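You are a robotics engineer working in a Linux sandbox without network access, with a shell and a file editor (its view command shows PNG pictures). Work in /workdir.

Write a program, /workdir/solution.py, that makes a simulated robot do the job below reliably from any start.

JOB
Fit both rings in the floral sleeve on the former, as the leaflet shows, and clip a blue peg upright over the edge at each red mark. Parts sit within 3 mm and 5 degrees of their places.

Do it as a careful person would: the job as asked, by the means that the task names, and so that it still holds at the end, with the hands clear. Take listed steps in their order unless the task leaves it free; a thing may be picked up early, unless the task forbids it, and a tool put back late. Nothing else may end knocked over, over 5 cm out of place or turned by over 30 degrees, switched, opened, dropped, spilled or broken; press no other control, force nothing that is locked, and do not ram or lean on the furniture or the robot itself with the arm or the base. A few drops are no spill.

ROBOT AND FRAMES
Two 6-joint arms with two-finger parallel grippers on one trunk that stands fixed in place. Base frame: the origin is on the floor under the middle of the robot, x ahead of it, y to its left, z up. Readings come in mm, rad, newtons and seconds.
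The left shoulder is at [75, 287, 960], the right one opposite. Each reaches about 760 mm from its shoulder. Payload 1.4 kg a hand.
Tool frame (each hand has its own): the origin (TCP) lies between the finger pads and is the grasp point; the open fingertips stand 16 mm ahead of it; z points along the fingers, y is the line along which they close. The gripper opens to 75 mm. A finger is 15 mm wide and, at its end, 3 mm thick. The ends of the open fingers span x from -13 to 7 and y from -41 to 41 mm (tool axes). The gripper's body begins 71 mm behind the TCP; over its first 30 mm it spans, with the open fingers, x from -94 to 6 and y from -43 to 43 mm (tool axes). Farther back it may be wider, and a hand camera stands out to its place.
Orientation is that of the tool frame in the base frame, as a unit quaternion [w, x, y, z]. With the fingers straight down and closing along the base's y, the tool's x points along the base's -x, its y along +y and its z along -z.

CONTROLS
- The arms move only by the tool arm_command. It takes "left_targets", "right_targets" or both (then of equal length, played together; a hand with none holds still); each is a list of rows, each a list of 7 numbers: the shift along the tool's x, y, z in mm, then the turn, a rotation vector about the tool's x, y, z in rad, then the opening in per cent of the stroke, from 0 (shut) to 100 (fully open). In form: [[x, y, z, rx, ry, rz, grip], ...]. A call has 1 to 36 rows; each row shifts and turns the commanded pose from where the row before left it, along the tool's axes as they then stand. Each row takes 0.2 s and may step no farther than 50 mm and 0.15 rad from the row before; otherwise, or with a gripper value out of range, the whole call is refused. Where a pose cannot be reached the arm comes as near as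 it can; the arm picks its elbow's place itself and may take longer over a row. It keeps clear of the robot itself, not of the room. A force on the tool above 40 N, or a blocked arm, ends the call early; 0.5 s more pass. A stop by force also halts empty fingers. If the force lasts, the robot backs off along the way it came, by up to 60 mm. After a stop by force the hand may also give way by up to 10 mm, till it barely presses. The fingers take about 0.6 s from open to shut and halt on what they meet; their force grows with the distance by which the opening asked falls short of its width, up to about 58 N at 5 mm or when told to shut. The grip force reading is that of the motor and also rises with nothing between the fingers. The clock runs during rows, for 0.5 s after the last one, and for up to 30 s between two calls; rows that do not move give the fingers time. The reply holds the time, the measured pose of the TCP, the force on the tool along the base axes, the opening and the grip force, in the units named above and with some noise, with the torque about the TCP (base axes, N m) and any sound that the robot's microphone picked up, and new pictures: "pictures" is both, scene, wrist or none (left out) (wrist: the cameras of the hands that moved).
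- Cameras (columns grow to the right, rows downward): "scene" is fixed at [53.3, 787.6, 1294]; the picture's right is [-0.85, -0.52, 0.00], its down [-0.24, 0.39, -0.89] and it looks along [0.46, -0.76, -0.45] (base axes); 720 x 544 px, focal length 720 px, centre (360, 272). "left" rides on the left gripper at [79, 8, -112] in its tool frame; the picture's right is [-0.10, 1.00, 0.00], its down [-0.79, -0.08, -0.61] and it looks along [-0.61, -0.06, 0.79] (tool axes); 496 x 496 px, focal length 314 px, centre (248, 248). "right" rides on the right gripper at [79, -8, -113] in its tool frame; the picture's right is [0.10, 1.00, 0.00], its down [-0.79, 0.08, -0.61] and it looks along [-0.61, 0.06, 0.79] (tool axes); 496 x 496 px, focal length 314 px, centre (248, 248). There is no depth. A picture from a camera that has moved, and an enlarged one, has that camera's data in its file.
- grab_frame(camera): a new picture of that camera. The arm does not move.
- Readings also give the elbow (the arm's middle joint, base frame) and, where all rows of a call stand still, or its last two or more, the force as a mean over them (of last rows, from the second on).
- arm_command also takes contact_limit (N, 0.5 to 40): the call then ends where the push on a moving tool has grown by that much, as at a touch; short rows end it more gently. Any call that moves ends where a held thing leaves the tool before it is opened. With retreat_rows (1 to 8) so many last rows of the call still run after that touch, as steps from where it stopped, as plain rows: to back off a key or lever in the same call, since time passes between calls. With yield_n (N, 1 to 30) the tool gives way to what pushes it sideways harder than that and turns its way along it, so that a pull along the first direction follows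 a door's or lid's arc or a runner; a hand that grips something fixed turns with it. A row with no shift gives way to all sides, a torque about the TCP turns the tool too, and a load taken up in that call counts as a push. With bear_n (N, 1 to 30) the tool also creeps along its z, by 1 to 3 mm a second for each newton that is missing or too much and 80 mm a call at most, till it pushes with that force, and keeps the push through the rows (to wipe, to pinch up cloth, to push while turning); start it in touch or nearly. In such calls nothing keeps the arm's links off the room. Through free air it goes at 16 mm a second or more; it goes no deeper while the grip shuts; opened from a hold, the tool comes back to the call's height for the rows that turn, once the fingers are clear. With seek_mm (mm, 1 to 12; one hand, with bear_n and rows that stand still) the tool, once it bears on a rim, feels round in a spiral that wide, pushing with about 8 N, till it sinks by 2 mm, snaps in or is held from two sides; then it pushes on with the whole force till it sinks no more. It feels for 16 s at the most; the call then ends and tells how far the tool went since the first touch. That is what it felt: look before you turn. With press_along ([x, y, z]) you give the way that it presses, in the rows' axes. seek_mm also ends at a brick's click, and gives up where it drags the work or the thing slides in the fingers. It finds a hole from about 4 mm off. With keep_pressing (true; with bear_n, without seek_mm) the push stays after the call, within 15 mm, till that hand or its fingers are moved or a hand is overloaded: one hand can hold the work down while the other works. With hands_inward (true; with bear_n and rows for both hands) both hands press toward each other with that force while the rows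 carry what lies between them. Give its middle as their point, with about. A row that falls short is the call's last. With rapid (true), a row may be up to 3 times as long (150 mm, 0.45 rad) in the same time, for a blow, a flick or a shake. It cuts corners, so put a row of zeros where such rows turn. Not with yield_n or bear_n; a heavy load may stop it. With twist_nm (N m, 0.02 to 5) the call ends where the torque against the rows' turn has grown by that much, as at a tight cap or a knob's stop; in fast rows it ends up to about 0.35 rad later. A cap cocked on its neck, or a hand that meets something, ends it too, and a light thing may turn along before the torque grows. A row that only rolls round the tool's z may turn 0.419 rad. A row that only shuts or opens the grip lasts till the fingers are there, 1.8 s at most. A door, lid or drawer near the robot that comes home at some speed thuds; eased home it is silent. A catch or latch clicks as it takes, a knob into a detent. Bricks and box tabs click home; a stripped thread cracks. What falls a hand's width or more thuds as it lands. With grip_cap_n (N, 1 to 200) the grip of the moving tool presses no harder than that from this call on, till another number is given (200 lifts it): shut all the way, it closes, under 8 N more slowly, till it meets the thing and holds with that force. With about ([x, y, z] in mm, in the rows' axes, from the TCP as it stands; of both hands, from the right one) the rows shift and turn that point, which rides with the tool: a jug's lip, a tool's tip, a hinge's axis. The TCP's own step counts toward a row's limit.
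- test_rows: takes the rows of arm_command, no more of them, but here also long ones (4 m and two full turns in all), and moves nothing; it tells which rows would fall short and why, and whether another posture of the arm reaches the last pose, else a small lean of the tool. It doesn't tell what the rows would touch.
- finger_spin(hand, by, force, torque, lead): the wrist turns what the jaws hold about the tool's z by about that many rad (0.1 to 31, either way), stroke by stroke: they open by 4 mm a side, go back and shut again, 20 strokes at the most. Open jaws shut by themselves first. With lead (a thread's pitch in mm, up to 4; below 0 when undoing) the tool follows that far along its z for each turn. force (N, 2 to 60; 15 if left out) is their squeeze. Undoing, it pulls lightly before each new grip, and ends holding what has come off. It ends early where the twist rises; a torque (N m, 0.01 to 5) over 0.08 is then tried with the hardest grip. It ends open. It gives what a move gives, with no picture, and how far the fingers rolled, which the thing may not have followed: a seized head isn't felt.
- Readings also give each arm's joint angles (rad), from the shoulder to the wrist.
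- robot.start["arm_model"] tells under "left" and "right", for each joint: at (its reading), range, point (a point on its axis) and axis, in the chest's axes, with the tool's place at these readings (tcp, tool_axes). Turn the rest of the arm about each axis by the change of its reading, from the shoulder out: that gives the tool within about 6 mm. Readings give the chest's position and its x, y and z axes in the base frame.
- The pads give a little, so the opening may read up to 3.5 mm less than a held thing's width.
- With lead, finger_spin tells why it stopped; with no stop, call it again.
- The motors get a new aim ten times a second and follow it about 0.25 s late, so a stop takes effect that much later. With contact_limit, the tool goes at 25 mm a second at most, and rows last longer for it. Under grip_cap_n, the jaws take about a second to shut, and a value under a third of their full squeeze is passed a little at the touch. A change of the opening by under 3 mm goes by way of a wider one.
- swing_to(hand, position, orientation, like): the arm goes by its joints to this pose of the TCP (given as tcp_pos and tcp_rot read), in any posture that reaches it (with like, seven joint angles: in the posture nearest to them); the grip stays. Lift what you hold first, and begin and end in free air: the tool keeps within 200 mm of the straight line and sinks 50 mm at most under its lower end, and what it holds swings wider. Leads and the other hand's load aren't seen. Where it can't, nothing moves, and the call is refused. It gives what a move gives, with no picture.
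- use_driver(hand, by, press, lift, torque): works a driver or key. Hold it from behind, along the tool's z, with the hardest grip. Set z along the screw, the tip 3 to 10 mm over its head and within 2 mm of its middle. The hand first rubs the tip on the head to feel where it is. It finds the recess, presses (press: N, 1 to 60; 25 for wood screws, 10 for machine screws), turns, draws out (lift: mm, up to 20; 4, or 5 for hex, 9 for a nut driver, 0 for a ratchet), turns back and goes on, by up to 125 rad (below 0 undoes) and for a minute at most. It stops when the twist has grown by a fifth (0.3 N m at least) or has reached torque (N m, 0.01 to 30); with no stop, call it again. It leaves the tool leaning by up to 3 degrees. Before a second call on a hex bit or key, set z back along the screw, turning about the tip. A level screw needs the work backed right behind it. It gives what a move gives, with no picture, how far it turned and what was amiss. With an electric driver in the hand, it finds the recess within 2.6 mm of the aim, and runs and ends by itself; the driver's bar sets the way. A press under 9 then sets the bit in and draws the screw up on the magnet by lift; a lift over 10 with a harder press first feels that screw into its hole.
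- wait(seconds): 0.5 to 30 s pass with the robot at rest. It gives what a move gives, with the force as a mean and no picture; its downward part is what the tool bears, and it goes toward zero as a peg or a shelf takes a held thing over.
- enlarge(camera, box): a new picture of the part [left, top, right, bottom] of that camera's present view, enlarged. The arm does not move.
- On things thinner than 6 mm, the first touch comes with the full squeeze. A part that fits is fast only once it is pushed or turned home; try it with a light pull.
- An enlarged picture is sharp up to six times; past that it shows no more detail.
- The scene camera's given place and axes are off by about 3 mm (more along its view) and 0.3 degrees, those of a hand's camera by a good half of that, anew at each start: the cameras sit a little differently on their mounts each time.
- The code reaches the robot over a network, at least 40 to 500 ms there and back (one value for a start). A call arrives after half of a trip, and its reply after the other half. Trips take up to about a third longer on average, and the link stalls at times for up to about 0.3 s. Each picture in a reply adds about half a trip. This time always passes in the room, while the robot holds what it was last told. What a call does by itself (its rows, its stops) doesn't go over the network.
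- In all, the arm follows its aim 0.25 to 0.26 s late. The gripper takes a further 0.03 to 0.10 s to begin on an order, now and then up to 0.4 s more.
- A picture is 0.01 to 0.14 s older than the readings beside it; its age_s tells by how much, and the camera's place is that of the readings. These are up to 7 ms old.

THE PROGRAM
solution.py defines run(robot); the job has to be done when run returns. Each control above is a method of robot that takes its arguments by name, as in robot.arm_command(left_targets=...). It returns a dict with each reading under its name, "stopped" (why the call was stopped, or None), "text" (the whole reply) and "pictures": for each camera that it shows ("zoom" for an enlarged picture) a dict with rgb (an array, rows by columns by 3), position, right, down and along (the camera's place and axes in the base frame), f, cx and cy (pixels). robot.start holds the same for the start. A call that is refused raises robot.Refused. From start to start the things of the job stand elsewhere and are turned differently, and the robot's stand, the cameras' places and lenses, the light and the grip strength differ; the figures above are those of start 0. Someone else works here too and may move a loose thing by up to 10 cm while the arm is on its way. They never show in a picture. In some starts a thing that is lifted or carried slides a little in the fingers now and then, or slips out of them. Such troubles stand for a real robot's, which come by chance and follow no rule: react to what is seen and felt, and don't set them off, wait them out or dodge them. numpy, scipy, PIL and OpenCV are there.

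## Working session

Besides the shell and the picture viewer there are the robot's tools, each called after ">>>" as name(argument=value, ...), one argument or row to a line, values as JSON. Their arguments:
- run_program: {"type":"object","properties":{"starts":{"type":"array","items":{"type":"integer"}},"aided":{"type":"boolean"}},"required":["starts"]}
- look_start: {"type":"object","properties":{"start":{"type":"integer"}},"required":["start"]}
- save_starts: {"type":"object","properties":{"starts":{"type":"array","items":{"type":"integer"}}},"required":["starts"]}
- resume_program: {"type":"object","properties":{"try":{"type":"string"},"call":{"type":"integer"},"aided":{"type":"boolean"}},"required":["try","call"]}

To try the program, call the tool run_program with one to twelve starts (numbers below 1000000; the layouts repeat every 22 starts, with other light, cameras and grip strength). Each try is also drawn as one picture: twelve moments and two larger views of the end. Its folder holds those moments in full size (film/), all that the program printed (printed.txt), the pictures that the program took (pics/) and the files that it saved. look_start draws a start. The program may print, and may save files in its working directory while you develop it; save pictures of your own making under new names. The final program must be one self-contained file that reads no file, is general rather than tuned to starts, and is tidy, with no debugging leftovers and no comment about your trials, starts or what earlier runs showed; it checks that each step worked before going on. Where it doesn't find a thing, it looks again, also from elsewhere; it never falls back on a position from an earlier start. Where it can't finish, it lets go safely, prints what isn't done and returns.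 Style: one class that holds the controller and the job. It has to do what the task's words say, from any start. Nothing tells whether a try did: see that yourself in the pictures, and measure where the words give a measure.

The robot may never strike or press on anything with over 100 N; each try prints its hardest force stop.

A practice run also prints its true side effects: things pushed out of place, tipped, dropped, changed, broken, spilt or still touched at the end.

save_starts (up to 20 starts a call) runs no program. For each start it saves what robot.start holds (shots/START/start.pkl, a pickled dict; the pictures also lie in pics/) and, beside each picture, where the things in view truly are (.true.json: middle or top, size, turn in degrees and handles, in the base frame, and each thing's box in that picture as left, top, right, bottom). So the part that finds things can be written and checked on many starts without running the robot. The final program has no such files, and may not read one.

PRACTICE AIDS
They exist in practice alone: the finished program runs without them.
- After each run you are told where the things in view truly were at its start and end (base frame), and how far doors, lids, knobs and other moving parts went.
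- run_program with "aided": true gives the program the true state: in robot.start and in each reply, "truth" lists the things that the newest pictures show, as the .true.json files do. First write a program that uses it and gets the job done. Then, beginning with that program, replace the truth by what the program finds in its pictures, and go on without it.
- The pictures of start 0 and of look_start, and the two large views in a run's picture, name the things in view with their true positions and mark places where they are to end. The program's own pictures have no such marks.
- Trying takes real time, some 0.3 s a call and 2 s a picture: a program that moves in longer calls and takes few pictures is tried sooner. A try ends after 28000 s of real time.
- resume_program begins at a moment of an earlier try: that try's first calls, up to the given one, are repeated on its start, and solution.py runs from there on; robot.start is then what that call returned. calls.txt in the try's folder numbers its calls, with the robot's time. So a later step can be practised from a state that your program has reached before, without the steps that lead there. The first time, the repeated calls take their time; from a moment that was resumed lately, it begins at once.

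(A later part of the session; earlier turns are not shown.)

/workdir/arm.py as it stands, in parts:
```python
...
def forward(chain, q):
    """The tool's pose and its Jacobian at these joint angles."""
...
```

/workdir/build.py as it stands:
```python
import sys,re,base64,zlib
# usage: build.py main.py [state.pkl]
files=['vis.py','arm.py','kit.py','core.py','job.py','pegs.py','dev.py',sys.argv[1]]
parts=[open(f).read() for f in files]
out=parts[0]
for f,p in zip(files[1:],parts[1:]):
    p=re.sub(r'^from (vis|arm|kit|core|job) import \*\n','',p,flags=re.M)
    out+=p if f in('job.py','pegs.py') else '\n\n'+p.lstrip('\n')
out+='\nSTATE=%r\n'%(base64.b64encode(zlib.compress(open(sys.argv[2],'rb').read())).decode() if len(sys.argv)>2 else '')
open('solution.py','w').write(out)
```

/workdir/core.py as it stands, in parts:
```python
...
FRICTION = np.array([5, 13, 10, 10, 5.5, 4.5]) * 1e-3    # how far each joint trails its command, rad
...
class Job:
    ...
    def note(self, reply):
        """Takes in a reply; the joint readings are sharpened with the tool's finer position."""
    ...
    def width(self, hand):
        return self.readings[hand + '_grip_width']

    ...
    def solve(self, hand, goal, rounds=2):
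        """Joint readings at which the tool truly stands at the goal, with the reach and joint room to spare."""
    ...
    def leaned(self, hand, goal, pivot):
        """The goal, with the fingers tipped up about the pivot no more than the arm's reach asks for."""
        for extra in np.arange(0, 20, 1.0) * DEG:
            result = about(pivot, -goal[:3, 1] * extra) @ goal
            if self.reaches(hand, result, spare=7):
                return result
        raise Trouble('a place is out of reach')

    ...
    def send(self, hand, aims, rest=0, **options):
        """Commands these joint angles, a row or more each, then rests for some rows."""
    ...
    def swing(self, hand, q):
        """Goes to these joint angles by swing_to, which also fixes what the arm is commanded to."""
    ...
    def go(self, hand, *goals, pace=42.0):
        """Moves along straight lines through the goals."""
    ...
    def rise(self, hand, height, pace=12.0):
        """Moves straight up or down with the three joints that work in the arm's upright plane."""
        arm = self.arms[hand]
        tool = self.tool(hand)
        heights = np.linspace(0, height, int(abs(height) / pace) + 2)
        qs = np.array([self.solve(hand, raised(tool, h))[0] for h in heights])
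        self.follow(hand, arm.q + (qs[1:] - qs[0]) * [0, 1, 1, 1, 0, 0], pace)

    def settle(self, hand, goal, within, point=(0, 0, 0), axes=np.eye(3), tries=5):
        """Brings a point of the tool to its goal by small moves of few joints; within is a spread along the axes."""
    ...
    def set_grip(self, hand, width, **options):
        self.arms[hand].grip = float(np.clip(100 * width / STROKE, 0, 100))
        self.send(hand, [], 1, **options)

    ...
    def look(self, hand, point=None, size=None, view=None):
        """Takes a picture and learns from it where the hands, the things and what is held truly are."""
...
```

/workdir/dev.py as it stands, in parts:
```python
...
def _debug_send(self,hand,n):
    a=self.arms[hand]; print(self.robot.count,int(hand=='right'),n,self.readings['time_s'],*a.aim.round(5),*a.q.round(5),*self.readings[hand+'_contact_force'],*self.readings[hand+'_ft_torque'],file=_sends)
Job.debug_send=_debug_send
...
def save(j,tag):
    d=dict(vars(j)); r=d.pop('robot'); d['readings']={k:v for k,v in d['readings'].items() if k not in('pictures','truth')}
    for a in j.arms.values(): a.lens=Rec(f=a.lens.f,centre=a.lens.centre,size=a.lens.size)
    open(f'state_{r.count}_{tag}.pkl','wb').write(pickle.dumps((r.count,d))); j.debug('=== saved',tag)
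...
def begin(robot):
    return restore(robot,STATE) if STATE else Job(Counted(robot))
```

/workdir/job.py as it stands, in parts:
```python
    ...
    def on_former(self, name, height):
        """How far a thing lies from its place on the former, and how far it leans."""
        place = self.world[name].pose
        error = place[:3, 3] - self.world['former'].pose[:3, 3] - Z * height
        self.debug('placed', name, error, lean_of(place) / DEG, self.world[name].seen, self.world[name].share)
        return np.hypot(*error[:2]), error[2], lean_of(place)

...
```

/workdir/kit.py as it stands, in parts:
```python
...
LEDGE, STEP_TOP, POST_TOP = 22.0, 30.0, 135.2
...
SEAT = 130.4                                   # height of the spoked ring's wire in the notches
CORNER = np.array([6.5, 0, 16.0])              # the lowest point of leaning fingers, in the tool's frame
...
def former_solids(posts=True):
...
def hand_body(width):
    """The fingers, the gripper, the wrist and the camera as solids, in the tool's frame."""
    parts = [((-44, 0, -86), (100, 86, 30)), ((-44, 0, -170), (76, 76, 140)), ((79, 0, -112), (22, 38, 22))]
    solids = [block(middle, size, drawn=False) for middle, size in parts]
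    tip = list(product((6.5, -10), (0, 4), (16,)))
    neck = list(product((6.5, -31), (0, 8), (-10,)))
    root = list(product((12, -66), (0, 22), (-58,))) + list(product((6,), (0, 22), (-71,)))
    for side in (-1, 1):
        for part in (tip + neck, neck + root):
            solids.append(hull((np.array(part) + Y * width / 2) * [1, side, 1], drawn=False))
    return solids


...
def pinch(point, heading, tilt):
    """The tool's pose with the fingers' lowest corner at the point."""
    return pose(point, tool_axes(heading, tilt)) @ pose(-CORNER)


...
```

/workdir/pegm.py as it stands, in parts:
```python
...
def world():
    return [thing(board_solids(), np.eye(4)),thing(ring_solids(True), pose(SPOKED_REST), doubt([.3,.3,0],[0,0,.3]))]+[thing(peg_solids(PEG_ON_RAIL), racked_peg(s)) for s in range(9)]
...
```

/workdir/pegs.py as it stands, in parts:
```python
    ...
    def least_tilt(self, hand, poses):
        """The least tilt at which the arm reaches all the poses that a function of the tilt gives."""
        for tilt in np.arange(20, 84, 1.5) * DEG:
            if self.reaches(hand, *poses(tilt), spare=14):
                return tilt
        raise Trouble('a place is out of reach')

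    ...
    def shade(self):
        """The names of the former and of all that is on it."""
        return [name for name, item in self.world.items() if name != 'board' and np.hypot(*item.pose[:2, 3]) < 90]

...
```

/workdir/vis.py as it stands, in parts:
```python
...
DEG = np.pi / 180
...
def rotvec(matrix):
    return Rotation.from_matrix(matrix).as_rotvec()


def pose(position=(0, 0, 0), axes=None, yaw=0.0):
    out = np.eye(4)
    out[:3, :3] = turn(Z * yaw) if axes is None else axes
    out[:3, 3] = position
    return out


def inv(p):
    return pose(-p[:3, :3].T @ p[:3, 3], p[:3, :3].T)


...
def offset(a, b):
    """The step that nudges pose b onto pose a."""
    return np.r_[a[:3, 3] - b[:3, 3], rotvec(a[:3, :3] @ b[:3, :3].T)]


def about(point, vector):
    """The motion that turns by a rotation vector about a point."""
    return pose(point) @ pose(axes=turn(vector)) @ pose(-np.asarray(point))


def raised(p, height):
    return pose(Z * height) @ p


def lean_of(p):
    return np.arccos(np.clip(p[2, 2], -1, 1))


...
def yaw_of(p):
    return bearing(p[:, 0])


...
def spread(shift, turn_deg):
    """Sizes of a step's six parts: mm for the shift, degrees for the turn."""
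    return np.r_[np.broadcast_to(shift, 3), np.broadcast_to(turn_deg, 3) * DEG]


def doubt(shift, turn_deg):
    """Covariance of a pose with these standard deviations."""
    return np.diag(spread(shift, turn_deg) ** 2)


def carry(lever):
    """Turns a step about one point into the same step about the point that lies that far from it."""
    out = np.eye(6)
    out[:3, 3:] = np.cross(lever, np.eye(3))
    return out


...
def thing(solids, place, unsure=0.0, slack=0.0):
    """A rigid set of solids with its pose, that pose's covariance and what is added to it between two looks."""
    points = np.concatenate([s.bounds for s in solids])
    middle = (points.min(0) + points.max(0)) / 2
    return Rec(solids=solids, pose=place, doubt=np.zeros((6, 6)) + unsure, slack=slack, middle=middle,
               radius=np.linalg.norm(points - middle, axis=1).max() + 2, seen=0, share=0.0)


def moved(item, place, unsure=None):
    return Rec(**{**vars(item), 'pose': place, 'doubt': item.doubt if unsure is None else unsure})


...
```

View /workdir/m0.png

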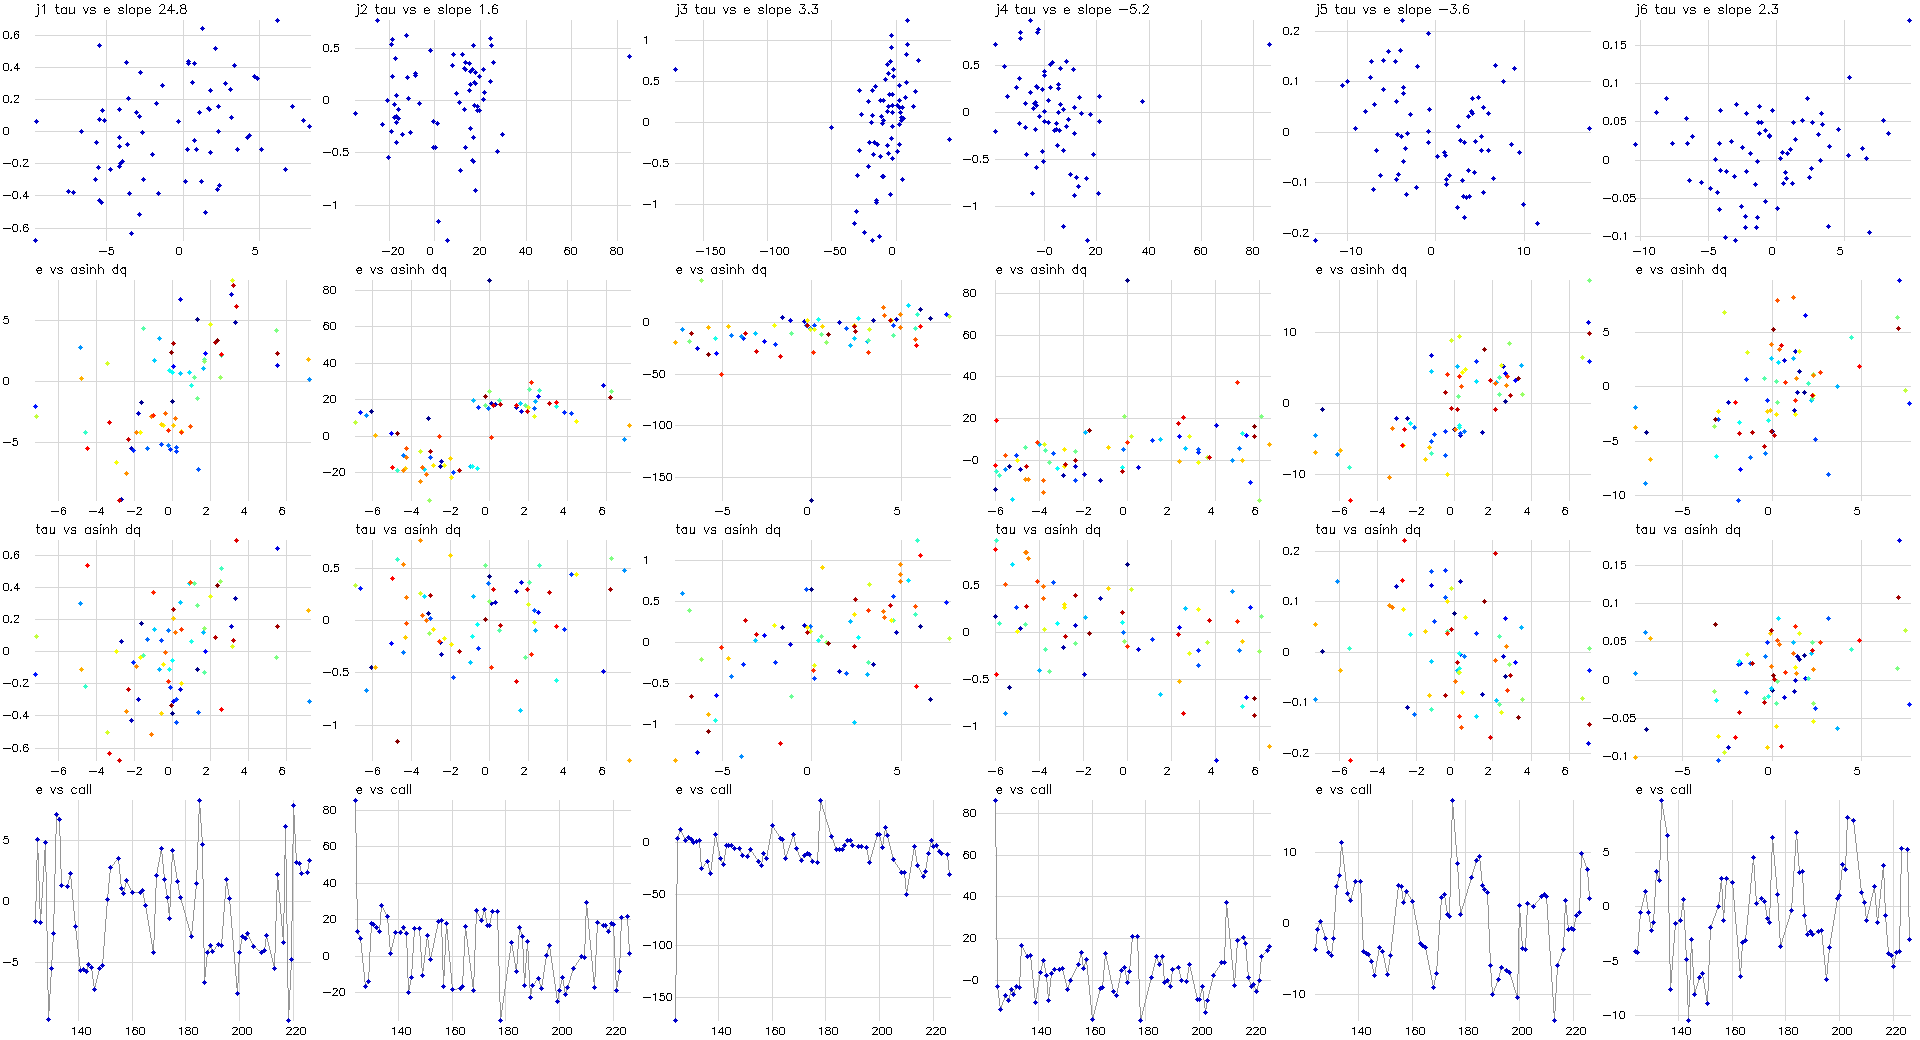

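```bash
cd /workdir && cat > m3.py <<'EOF'
K=np.array([80,80,80,10,10,10.])
def run(robot):
    j=begin(robot); j.verbose=True; h='right'; arm=j.arms[h]
    j.world['former']=thing(former_solids(),j.world['former'].pose,j.world['former'].doubt,j.world['former'].slack)
    del j.world['plain']
    axis=j.world['former'].pose[:3,3]
    def arc(t,n=2):
        first=pose(j.world['spoked'].pose[:3,3])@pinch(Z*3.0,42*DEG,t)
        return [about(first[:3,3]*0+j.world['spoked'].pose[:3,3],Z*a)@first for a in np.linspace(0,-40*DEG,n)]
    tilt=j.least_tilt(h,arc); j.debug('tilt',tilt/DEG); path=arc(tilt,9)
    up=j.leaned(h,raised(path[0],40),path[0][:3,3]+40*Z)
    j.go(h,j.leaned(h,raised(path[0],30),path[0][:3,3]+30*Z))
    j.swing(h,arm.q)
    j.debug('swing e',(arm.aim-arm.q)*1000)
    def step(d,tag,rest=0):
        q=arm.q; j.send(h,[arm.aim+np.array(d)*1e-3],rest); j.debug(tag,np.array(d).round(1),'dq',((arm.q-q)*1000).round(1),'e',((arm.aim-arm.q)*1000).round(1))
    def wait():
        q=arm.q; j.note(j.robot.wait(seconds=0.5)); j.debug('wait',((arm.q-q)*1000).round(1))
    wait(); wait()
    for k in (0,1,2,3,4,5):
        d=np.eye(6)[k]
        step(d*25,'big'); wait()
        for _ in range(3): step(d*3,'small')
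        step(-d*(2*FRICTION[k]*1000+5),'rev'); wait()
        for _ in range(2): step(-d*3,'small')
    j.go(h,raised(path[0],20)); j.look(h)
    j.settle(h,raised(path[0],20),spread([1.5,1.5,5],1.2),CORNER)
    j.rise(h,path[0][2,3]-j.tool(h)[2,3])
    j.settle(h,path[0],spread([1.5,1.5,1.5],1.2),CORNER,tries=2)
    j.set_grip(h,0); j.debug('grip',j.width(h)); save(j,'hub')
    def lead(q,P,T):
        tool,J=forward(arm.chain,q); J=carry(tool[:3,:3]@CORNER)@J
        return (J[2]*-P/1000+J[5]*-T)/K
    def report(tag):
        r=j.note(j.robot.wait(seconds=0.5)); e=offset(j.tool(h),t0)
        j.debug(tag,'F',r[h+'_contact_force'],r[h+'_ft_torque'],'tool',e[:3],e[3:]/DEG,'e',((arm.aim-arm.q)*1000).round(1))
    q0=arm.q.copy(); t0=j.tool(h)
    report('P0')
    for P in (2,4,6):
        j.send(h,[q0+lead(q0,P,0)]*2); report(f'P{P}')
    j.look('left',Z*100,260)
    qs=np.array([j.solve(h,p)[0] for p in path]); qs=qs-qs[0]+q0
    for k in (2,4,6,8):
        before=j.tool(h)
        j.send(h,[q+lead(q,6,0.5) for q in np.linspace(qs[k-2],qs[k],6)[1:]]); report(f'turn{k}')
        turned=rotvec((j.tool(h)@inv(before))[:3,:3])[2]
        for name in j.shade():
            item=j.world[name]; j.world[name]=moved(item,about(axis,Z*turned*(0.5 if name=='former' else 1))@item.pose,doubt([1,1,1.5],[1,1,3*(name!='sleeve')]))
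        j.look('left',Z*100,260)
        j.debug('former',j.world['former'].pose[:3,3],lean_of(j.world['former'].pose)/DEG,yaw_of(j.world['former'].pose)/DEG,yaw_of(j.world['spoked'].pose)/DEG)
        j.on_former('spoked',SEAT)
    q=arm.q.copy()
    j.send(h,[q+lead(q,3,0),q+lead(q,1,0)]); report('relax')
    j.set_grip(h,52); j.rise(h,20); j.look('left',Z*100,260)
    j.debug('former',j.world['former'].pose[:3,3],yaw_of(j.world['former'].pose)/DEG,yaw_of(j.world['spoked'].pose)/DEG)
    j.on_former('spoked',SEAT); j.on_former('sleeve',LEDGE); save(j,'turned')
EOF
python3 build.py m3.py runs/013_start4/state_123_fit_spoked_ring.pkl
```

```text
(no output)
```

>>> resume_program(
  try="runs/013_start4",
  call=123,
)

```text
start 4: the program ran to its end; ended at 317 s after 91 calls; force stops 0; side effects: none; picture: runs/015_start4/film.png
truly, at the start (base frame, mm): plain ring middle [529.0, 285.0, 767.0], turned -90.0 degrees; floral sleeve middle [634.0, 130.0, 807.0], turned -90.0 degrees; spoked ring middle [629.0, -300.0, 773.0], turned -90.0 degrees; blue peg middle [462.0, -196.0, 806.0], turned 0.0 degrees; blue peg middle [462.0, -227.0, 806.0], turned 0.0 degrees; blue peg middle [462.0, -258.0, 806.0], turned 0.0 degrees; blue peg middle [462.0, -289.0, 806.0], turned 0.0 degrees; blue peg middle [462.0, -382.0, 806.0], turned 0.0 degrees; blue peg middle [462.0, -413.0, 806.0], turned 0.0 degrees; blue peg middle [462.0, -444.0, 806.0], turned 0.0 degrees; blue peg lever middle [454.0, -444.0, 803.0], turned to 9.7 degrees (shut 0.0, open 15.0); blue peg lever middle [454.0, -413.0, 803.0], turned to 9.7 degrees (shut 0.0, open 15.0); blue peg lever middle [454.0, -382.0, 803.0], turned to 9.7 degrees (shut 0.0, open 15.0);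 blue peg lever middle [454.0, -351.0, 803.0], turned to 9.7 degrees (shut 0.0, open 15.0); blue peg lever middle [454.0, -196.0, 803.0], turned to 9.7 degrees (shut 0.0, open 15.0); blue peg lever middle [454.0, -320.0, 803.0], turned to 9.7 degrees (shut 0.0, open 15.0)
truly, at the end (base frame, mm): plain ring middle [635.0, -58.0, 775.0], turned -155.0 degrees; floral sleeve middle [636.0, -59.0, 829.0], turned -142.0 degrees; spoked ring middle [641.0, -79.0, 891.0], turned -132.0 degrees; blue peg middle [462.0, -196.0, 807.0], turned 0.0 degrees; blue peg middle [462.0, -227.0, 807.0], turned 0.0 degrees; blue peg middle [462.0, -258.0, 807.0], turned 0.0 degrees; blue peg middle [462.0, -289.0, 807.0], turned 0.0 degrees; blue peg middle [462.0, -320.0, 807.0], turned 0.0 degrees; blue peg middle [462.0, -351.0, 807.0], turned 0.0 degrees; blue peg middle [462.0, -382.0, 807.0], turned 0.0 degrees; blue peg middle [462.0, -413.0, 807.0], turned 0.0 degrees; blue peg middle [462.0, -444.0, 807.0], turned 0.0 degrees; shade former middle [635.0, -58.0, 820.0], turned -100.0 degrees; pegging board middle [579.0, -60.0, 766.0], turned -90.0 degrees; blue peg lever middle [454.0, -196.0, 804.0], turned to 9.2 degrees (shut 0.0, open 15.0); blue peg lever middle [454.0, -227.0, 804.0], turned to 9.2 degrees (shut 0.0, open 15.0)
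truly, parts that move: blue peg lever turns from 0 (shut) to 15 (open) degrees: 9.7 at the start, 9.7 to 9.7 on the way, 9.7 at the end; blue peg lever turns from 0 (shut) to 15 (open) degrees: 9.7 at the start, 9.7 to 9.7 on the way, 9.7 at the end; blue peg lever turns from 0 (shut) to 15 (open) degrees: 9.7 at the start, 9.7 to 9.7 on the way, 9.7 at the end; blue peg lever turns from 0 (shut) to 15 (open) degrees: 9.7 at the start, 9.7 to 9.7 on the way, 9.7 at the end; blue peg lever turns from 0 (shut) to 15 (open) degrees: 9.7 at the start, 9.7 to 9.7 on the way, 9.7 at the end; blue peg lever turns from 0 (shut) to 15 (open) degrees: 9.7 at the start, 9.7 to 9.7 on the way, 9.7 at the end; blue peg lever turns from 0 (shut) to 15 (open) degrees: 9.4 at the start, 9.2 to 9.4 on the way, 9.2 at the end; blue peg lever turns from 0 (shut) to 15 (open) degrees: 9.4 at the start, 9.2 to 9.4 on the way, 9.2 at the end
```

```bash
cd /workdir; cat runs/015_start4/log.txt | cut -c1-200
```

```text
[123 t199] tilt 44.0
[125 t198] swing e [ 0.11 -1.04 -3.35  6.1  -0.64 -0.96]
[126 t199] wait [ 0.7  0.2  0.3  0.5 -0.6 -0.1]
[127 t200] wait [ 0.   0.1  0.  -0.   0.  -0. ]
[128 t202] big [25.  0.  0.  0.  0.  0.] dq [ 19.5   1.5 -11.   12.2   0.    0.1] e [ 4.8 -2.8  7.3 -6.6 -0.1 -1. ]
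[129 t203] wait [-0.2  0.5 -4.5  1.5  0.1  0. ]
[130 t204] small [3. 0. 0. 0. 0. 0.] dq [ 4.5 -0.7  1.2 -1.7  0.  -0.1] e [ 3.5 -2.6 10.6 -6.3 -0.1 -1. ]
[131 t205] small [3. 0. 0. 0. 0. 0.] dq [ 3.8 -0.   0.1  0.2 -0.2 -0.1] e [ 2.7 -2.5 10.5 -6.6  0.  -0.9]
[132 t206] small [3. 0. 0. 0. 0. 0.] dq [ 1.7 -0.5  1.4 -0.6 -0.  -0.9] e [ 4.1 -2.   9.1 -6.   0.1  0. ]
[133 t207] rev [-15.  -0.  -0.  -0.  -0.  -0.] dq [-5.5 -1.1 13.9 -5.4  0.1 -0.2] e [-5.4 -1.  -4.8 -0.6  0.   0.3]
[134 t209] wait [-0.5  0.2  0.1  0.1  0.2  0.4]
[135 t210] small [-3. -0. -0. -0. -0. -0.] dq [-4.   0.3 -0.2 -1.5 -0.   0.8] e [-3.9 -1.5 -4.8  0.8 -0.1 -1. ]
[136 t211] small [-3. -0. -0. -0. -0. -0.] dq [-3.7 -0.   0.   0.1  0.  -0.7] e [-3.2 -1.5 -4.8  0.7 -0.2 -0.3]
[137 t212] big [ 0. 25.  0.  0.  0.  0.] dq [ -0.3   8.6 -10.5   6.7  -0.1  -0.5] e [-2.9 14.9  5.7 -6.  -0.1  0.2]
[138 t213] wait [-0.3  0.2  0.3  0.1  0.1  0.4]
[139 t214] small [0. 3. 0. 0. 0. 0.] dq [  0.    2.7  13.7 -10.6  -0.1  -0.4] e [-2.7 15.  -8.3  4.5 -0.   0.3]
[140 t216] small [0. 3. 0. 0. 0. 0.] dq [-0.1 -1.7 13.7 -8.5  0.   0. ] e [ -2.6  19.7 -22.   13.   -0.1   0.2]
[141 t217] small [0. 3. 0. 0. 0. 0.] dq [ 0.   0.8 -1.6  3.  -0.  -0.1] e [ -2.6  21.9 -20.4  10.   -0.1   0.3]
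[142 t218] rev [ -0. -31.  -0.  -0.  -0.  -0.] dq [ -0.5   1.  -10.5  14.   -0.2  -0. ] e [ -2.2 -10.1  -9.9  -3.9   0.1   0.3]
[143 t219] wait [-0.5 -0.4 -6.9  0.5  0.1 -0.1]
[144 t220] small [-0. -3. -0. -0. -0. -0.] dq [-0.1 -1.   0.5  0.1  0.  -0. ] e [ -1.6 -11.7  -3.5  -4.5   0.    0.4]
[145 t222] small [-0. -3. -0. -0. -0. -0.] dq [  0.2 -12.7  18.7 -16.    0.1   0.5] e [ -1.7  -2.  -22.3  11.5  -0.   -0.1]
[146 t223] big [ 0.  0. 25.  0.  0.  0.] dq [ 0.2  0.4 -0.2 10.5 -0.1 -0.4] e [-1.9 -2.4  2.9  1.   0.   0.4]
[147 t224] wait [ 0.5  0.6  0.3  0.2 -0.1  0.1]
[148 t225] small [0. 0. 3. 0. 0. 0.] dq [ 0.6  0.1  5.5 -1.5  0.2  0.1] e [-3.  -3.1  0.1  2.3 -0.   0.1]
[149 t226] small [0. 0. 3. 0. 0. 0.] dq [-0.6 -0.7  8.3 -3.4 -0.1  0.4] e [-2.4 -2.4 -5.3  5.8  0.1 -0.3]
[150 t227] small [0. 0. 3. 0. 0. 0.] dq [ 0.   0.3  0.2  1.1 -0.1 -0.5] e [-2.4 -2.7 -2.4  4.7  0.1  0.2]
[151 t229] rev [ -0.  -0. -25.  -0.  -0.  -0.] dq [  0.4  -1.1 -18.6   0.    0.4   0.6] e [-2.8 -1.6 -8.8  4.7 -0.2 -0.3]
[152 t230] wait [-0.4  1.  -0.5 -0.  -0.  -0.1]
[153 t231] small [-0. -0. -3. -0. -0. -0.] dq [ -0.3   1.8 -24.7  12.   -0.2  -0.5] e [-2.1 -4.4 13.3 -7.2 -0.1  0.3]
[154 t232] small [-0. -0. -3. -0. -0. -0.] dq [-0.2 -1.2  1.6 -1.6 -0.  -0.2] e [-1.9 -3.2  8.7 -5.7 -0.1  0.5]
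[155 t234] big [ 0.  0.  0. 25.  0.  0.] dq [-0.2 -0.   3.  21.   0.   0.5] e [-1.7 -3.2  5.8 -1.7 -0.1 -0. ]
[156 t235] wait [ 0.7  0.6 -0.1  0.2  0.  -0.3]
[157 t236] small [0. 0. 0. 3. 0. 0.] dq [-0.   0.1 -0.1 -0.1  0.  -0. ] e [-2.4 -3.9  5.9  1.2 -0.1  0.3]
[158 t237] small [0. 0. 0. 3. 0. 0.] dq [-0.3  0.3  2.7  8.8 -0.2  0.5] e [-2.1 -4.1  3.2 -4.6  0.1 -0.2]
[159 t238] small [0. 0. 0. 3. 0. 0.] dq [-0.2 -1.3  1.9 -3.   0.5 -0.2] e [-1.9 -2.8  1.3  1.4 -0.4 -0. ]
[160 t239] rev [ -0.  -0.  -0. -25.  -0.  -0.] dq [ -0.3  -1.8   9.2 -22.8  -0.4  -0.4] e [-1.6 -1.1 -7.9 -0.7 -0.   0.4]
[161 t241] wait [-0.1 -0.3 -0.2 -0.  -0.   0. ]
[162 t242] small [-0. -0. -0. -3. -0. -0.] dq [-0.6 -0.2 -0.1  0.   0.  -0.1] e [-0.9 -0.5 -7.6 -3.7 -0.1  0.5]
[163 t243] small [-0. -0. -0. -3. -0. -0.] dq [  0.2  -0.4  -2.2 -12.1   0.1   0.4] e [-1.2 -0.2 -5.4  5.4 -0.1  0.1]
[164 t244] big [ 0.  0.  0.  0. 25.  0.] dq [ -0.4   2.2 -11.    8.9  17.2   0.1] e [-0.7 -2.4  5.6 -3.5  7.7 -0. ]
[165 t245] wait [-0.  -0.1 -0.   0.  -0.   0. ]
[166 t246] small [0. 0. 0. 0. 3. 0.] dq [ 0.7 -1.8  2.5 -3.4  6.8  0.2] e [-1.4 -0.5  3.1 -0.1  3.9 -0.2]
[167 t248] small [0. 0. 0. 0. 3. 0.] dq [-0.3  0.5 -0.4  1.1  0.1 -0.2] e [-1.1 -1.   3.5 -1.2  6.8 -0. ]
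[168 t249] small [0. 0. 0. 0. 3. 0.] dq [0. 0. 0. 0. 0. 0.] e [-1.1 -1.   3.5 -1.2  9.8 -0. ]
[169 t250] rev [ -0.  -0.  -0.  -0. -16.  -0.] dq [  0.4  -1.5  30.2 -13.9  -1.7  -0.2] e [ -1.5   0.5 -26.8  12.7  -4.5   0.2]
[170 t251] wait [-0.  -0.1 -0.   0.  -0.   0. ]
[171 t252] small [-0. -0. -0. -0. -3. -0.] dq [ 1.3 -1.2  4.1 -3.5 -3.2  0.5] e [ -2.7   1.8 -30.8  16.1  -4.2  -0.3]
[172 t254] small [-0. -0. -0. -0. -3. -0.] dq [  0.6   0.7 -11.1   7.8  -0.    0.5] e [ -3.3   1.1 -19.7   8.3  -7.2  -0.8]
[173 t255] big [ 0.  0.  0.  0.  0. 25.] dq [-0.6 -1.  -0.2 -0.8 -1.9 22.9] e [ -2.7   2.1 -19.6   9.1  -5.3   1.3]
[174 t256] wait [-0.   0.7 -0.6 -0.  -0.   0. ]
[175 t257] small [0. 0. 0. 0. 0. 3.] dq [0. 0. 0. 0. 0. 0.] e [ -2.7   1.4 -19.    9.1  -5.2   4.3]
[176 t258] small [0. 0. 0. 0. 0. 3.] dq [ 0.7 -0.1 -8.4  1.8 -0.   5.6] e [ -3.4   1.4 -10.6   7.3  -5.2   1.6]
[177 t260] small [0. 0. 0. 0. 0. 3.] dq [-1.7  0.2 -0.  -0.1  0.   0.1] e [ -1.7   1.3 -10.6   7.4  -5.2   4.6]
[178 t261] rev [ -0.  -0.  -0.  -0.  -0. -14.] dq [-0.2 -1.2  7.4 -4.9 -2.1 -7.3] e [ -1.5   2.5 -18.   12.4  -3.1  -2.1]
[179 t262] wait [-0.1  0.1  0.1 -0.   0.1  1.4]
[180 t263] small [-0. -0. -0. -0. -0. -3.] dq [-1.5 -0.2  1.8 -0.3 -1.1 -1.8] e [  0.2   2.6 -19.8  12.7  -2.1  -4.8]
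[181 t264] small [-0. -0. -0. -0. -0. -3.] dq [ 0.2  0.1  0.1  0.   0.3 -2.3] e [ -0.    2.5 -19.9  12.7  -2.4  -5.4]
[183 t265]   L1r sc0.65 [ 1.5 -1.8 -0.8][-0.2  0.3 -0.3] board:50/0.88 former:271/0.83 sleeve:196/0.82 spoked:359/0.89
[184 t269]     s [-0.6  1.4 -0.3  0.4 -0.1  0.2] [  0.   -2.3  11.2 -10.5 -11.9   1.3] [ -0.6  -3.5  16.1 -12.3  -5.4   2.8]
[185 t270]     s [-0.2  1.1  0.1  0.1 -0.2  0.1] [ 0.   0.   0.  -2.3 -8.4 -0.9] [-0.5 -0.1 -5.3 -0.2 -7.8 -1.1]
[185 t270]    settled 2 [-0.9  0.3 -1.5] [-0.2 -0.1 -0.1]
[187 t272]     s [ 0.7  0.7  1.8 -0.  -0.6 -0.1] [ 0.  -3.4  0.  -5.2 -1.7  0. ] [  0.6  -5.9  11.6 -13.   -0.2  -0.4]
[188 t274]     s [ 0.2  0.4  1.3 -0.1 -0.2 -0.1] [ 0.  -2.7  0.  -1.6 -1.2  0. ] [ 0.9 -0.6 -0.3 -0.1 -4.1 -4. ]
[188 t274]    settled 2 [ 0.5 -0.1  1.3] [-0.2 -0.2 -0.5]
[189 t275] grip 38.7
[189 t275] === saved hub
[190 t277] P0 F [0.6, 0.4, -0.2] [0.03, -0.05, 0.02] tool [0.   0.   0.08] [ 0.   -0.01 -0.  ] e [ -2.9 -17.1  -3.9  -4.7  -3.5  -0.5]
[192 t279] P2 F [3.0, 0.4, 2.2] [-0.12, 0.07, -0.01] tool [-0.69  0.04 -1.2 ] [ 0.02 -0.06  0.03] e [-1.  20.8 -6.5 37.7  5.3 -0.2]
[194 t282] P4 F [-0.4, 1.1, 2.9] [-0.04, 0.02, -0.02] tool [-1.27  0.1  -2.03] [ 0.01 -0.13  0.02] e [ -2.7  41.1 -10.3  73.8   8.3  -0.6]
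[196 t285] P6 F [-1.1, -0.2, 3.6] [0.01, 0.03, -0.09] tool [-1.57 -0.11 -2.93] [-0.09  0.14  0.02] e [-2.3 51.6  6.9 92.5 13.6 -0.7]
[197 t285]   L2l sc0.73 [ 0.1  0.8 -0. ][-0.   0.   0.1] board:131/0.91 former:343/0.92 sleeve:261/0.93 spoked:244/0.95
[199 t290] turn2 F [0.7, -0.3, 5.7] [-0.01, -0.06, 0.49] tool [ 1.04 -1.19 -0.74] [ 0.48  0.16 -9.09] e [-1.  41.4 32.1 85.6 63.8 46.9]
[200 t290]   L3l sc0.76 [-0.7  0.1 -0.1][-0.   0.   0.1] board:140/1.00 former:298/0.93 sleeve:274/0.91 spoked:267/0.95
[200 t290] former [ 0.95  0.75 -0.7 ] 0.06 -5.48 -8.54
[200 t290] placed spoked [-0.01  0.52  3.44] 0.58 267 0.95
[202 t296] turn4 F [0.2, -0.2, 4.7] [0.08, 0.04, 0.07] tool [ 2.28 -2.74  2.3 ] [  0.51   0.31 -22.19] e [-2.6 42.8 42.2 78.1 18.2  4.6]
[203 t296]   L4l sc0.64 [-0.5  0.3  0.1][-0.   0.   0.1] board:141/0.99 former:335/0.90 sleeve:272/0.93 spoked:243/0.44
[203 t296] former [ 1.03  2.01 -0.66] 0.1 -9.26 -21.64
[203 t296] placed spoked [ 0.22 -0.82  3.39] 0.58 243 0.44
[205 t302] turn6 F [-0.2, -0.4, 4.6] [0.01, -0.02, 0.08] tool [ 3.48 -8.99 -0.17] [ -0.23  -0.03 -32.65] e [ 5.6 45.8 27.8 84.1  0.1 14.4]
[206 t302]   L5l sc0.59 [-0.8  0.3  0.2][ 0. -0.  0.] board:140/0.97 former:334/0.88 sleeve:285/0.90 spoked:273/0.34
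[206 t302] former [ 0.92  2.1  -0.46] 0.11 -9.33 -32.1
[206 t302] placed spoked [ 0.55 -1.01  3.19] 0.58 273 0.34
[208 t308] turn8 F [-1.0, -1.7, 5.0] [-0.04, 0.17, 0.25] tool [  4.38 -12.66   0.16] [ -0.71  -0.27 -41.91] e [13.9 52.8 14.5 87.3 -1.5 36.2]
[209 t308]   L6l sc0.59 [-0.5  0.1  0.1][0.  0.  0.1] board:140/0.94 former:331/0.87 sleeve:290/0.93 spoked:289/0.29
[209 t308] former [ 0.66  2.09 -0.58] 0.22 -9.47 -41.36
[209 t308] placed spoked [ 1.   -1.13  3.32] 0.58 289 0.29
[211 t313] relax F [-1.1, -0.6, 0.0] [-0.03, 0.0, -0.02] tool [  5.54 -13.4    2.  ] [ -0.52  -0.72 -41.91] e [ 3.6 13.2 -3.3 23.4 -4.6  3.7]
[214 t316]   L7l sc0.58 [-0.4  0.2  0.1][ 0.  -0.   0.1] board:139/0.99 former:340/0.89 sleeve:304/0.93 spoked:329/0.31
[214 t316] former [ 0.65  2.09 -0.51] -9.49 -41.36
[214 t316] placed spoked [ 1.01 -1.13  3.25] 0.58 329 0.31
[214 t316] placed sleeve [0.23 0.46 1.13] 0.53 304 0.93
[214 t316] === saved turned
```

```bash
cd /workdir && python3 - <<'EOF'
s=open('kit.py').read()
s=s.replace("parts = [((-44, 0, -86), (100, 86, 30)), ((-44, 0, -170), (76, 76, 140)), ((79, 0, -112), (22, 38, 22))]","parts = [((-44, 0, -86), (100, 86, 30)), ((-44, 0, -170), (76, 76, 140)), ((40, 0, -118), (100, 38, 30))]")
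open('kit.py','w').write(s)
EOF
cd runs/014_start4; ls film | head -20; python3 -c "
from PIL import Image
import glob
f=sorted(glob.glob('film/*'))
for x in f: print(x,Image.open(x).size)
a=Image.open(f[1]).convert('RGB'); b=Image.open(f[-3]).convert('RGB')
m=Image.new('RGB',(1700,900)); m.paste(a.crop((220,130,560,490)).resize((850,900),Image.LANCZOS),(0,0)); m.paste(b.crop((300,30,640,390)).resize((850,900),Image.LANCZOS),(850,0)); m.save('/workdir/m0.png')"
```

```text
00_0s.png
01_27s.png
02_51s.png
03_71s.png
04_97s.png
05_119s.png
06_155s.png
07_184s.png
08_228s.png
09_273s.png
10_343s.png
11_382s.png
film/00_0s.png (640, 400)
film/01_27s.png (640, 400)
film/02_51s.png (640, 400)
film/03_71s.png (640, 400)
film/04_97s.png (640, 400)
film/05_119s.png (640, 400)
film/06_155s.png (640, 400)
film/07_184s.png (640, 400)
film/08_228s.png (640, 400)
film/09_273s.png (640, 400)
film/10_343s.png (640, 400)
film/11_382s.png (640, 400)
```

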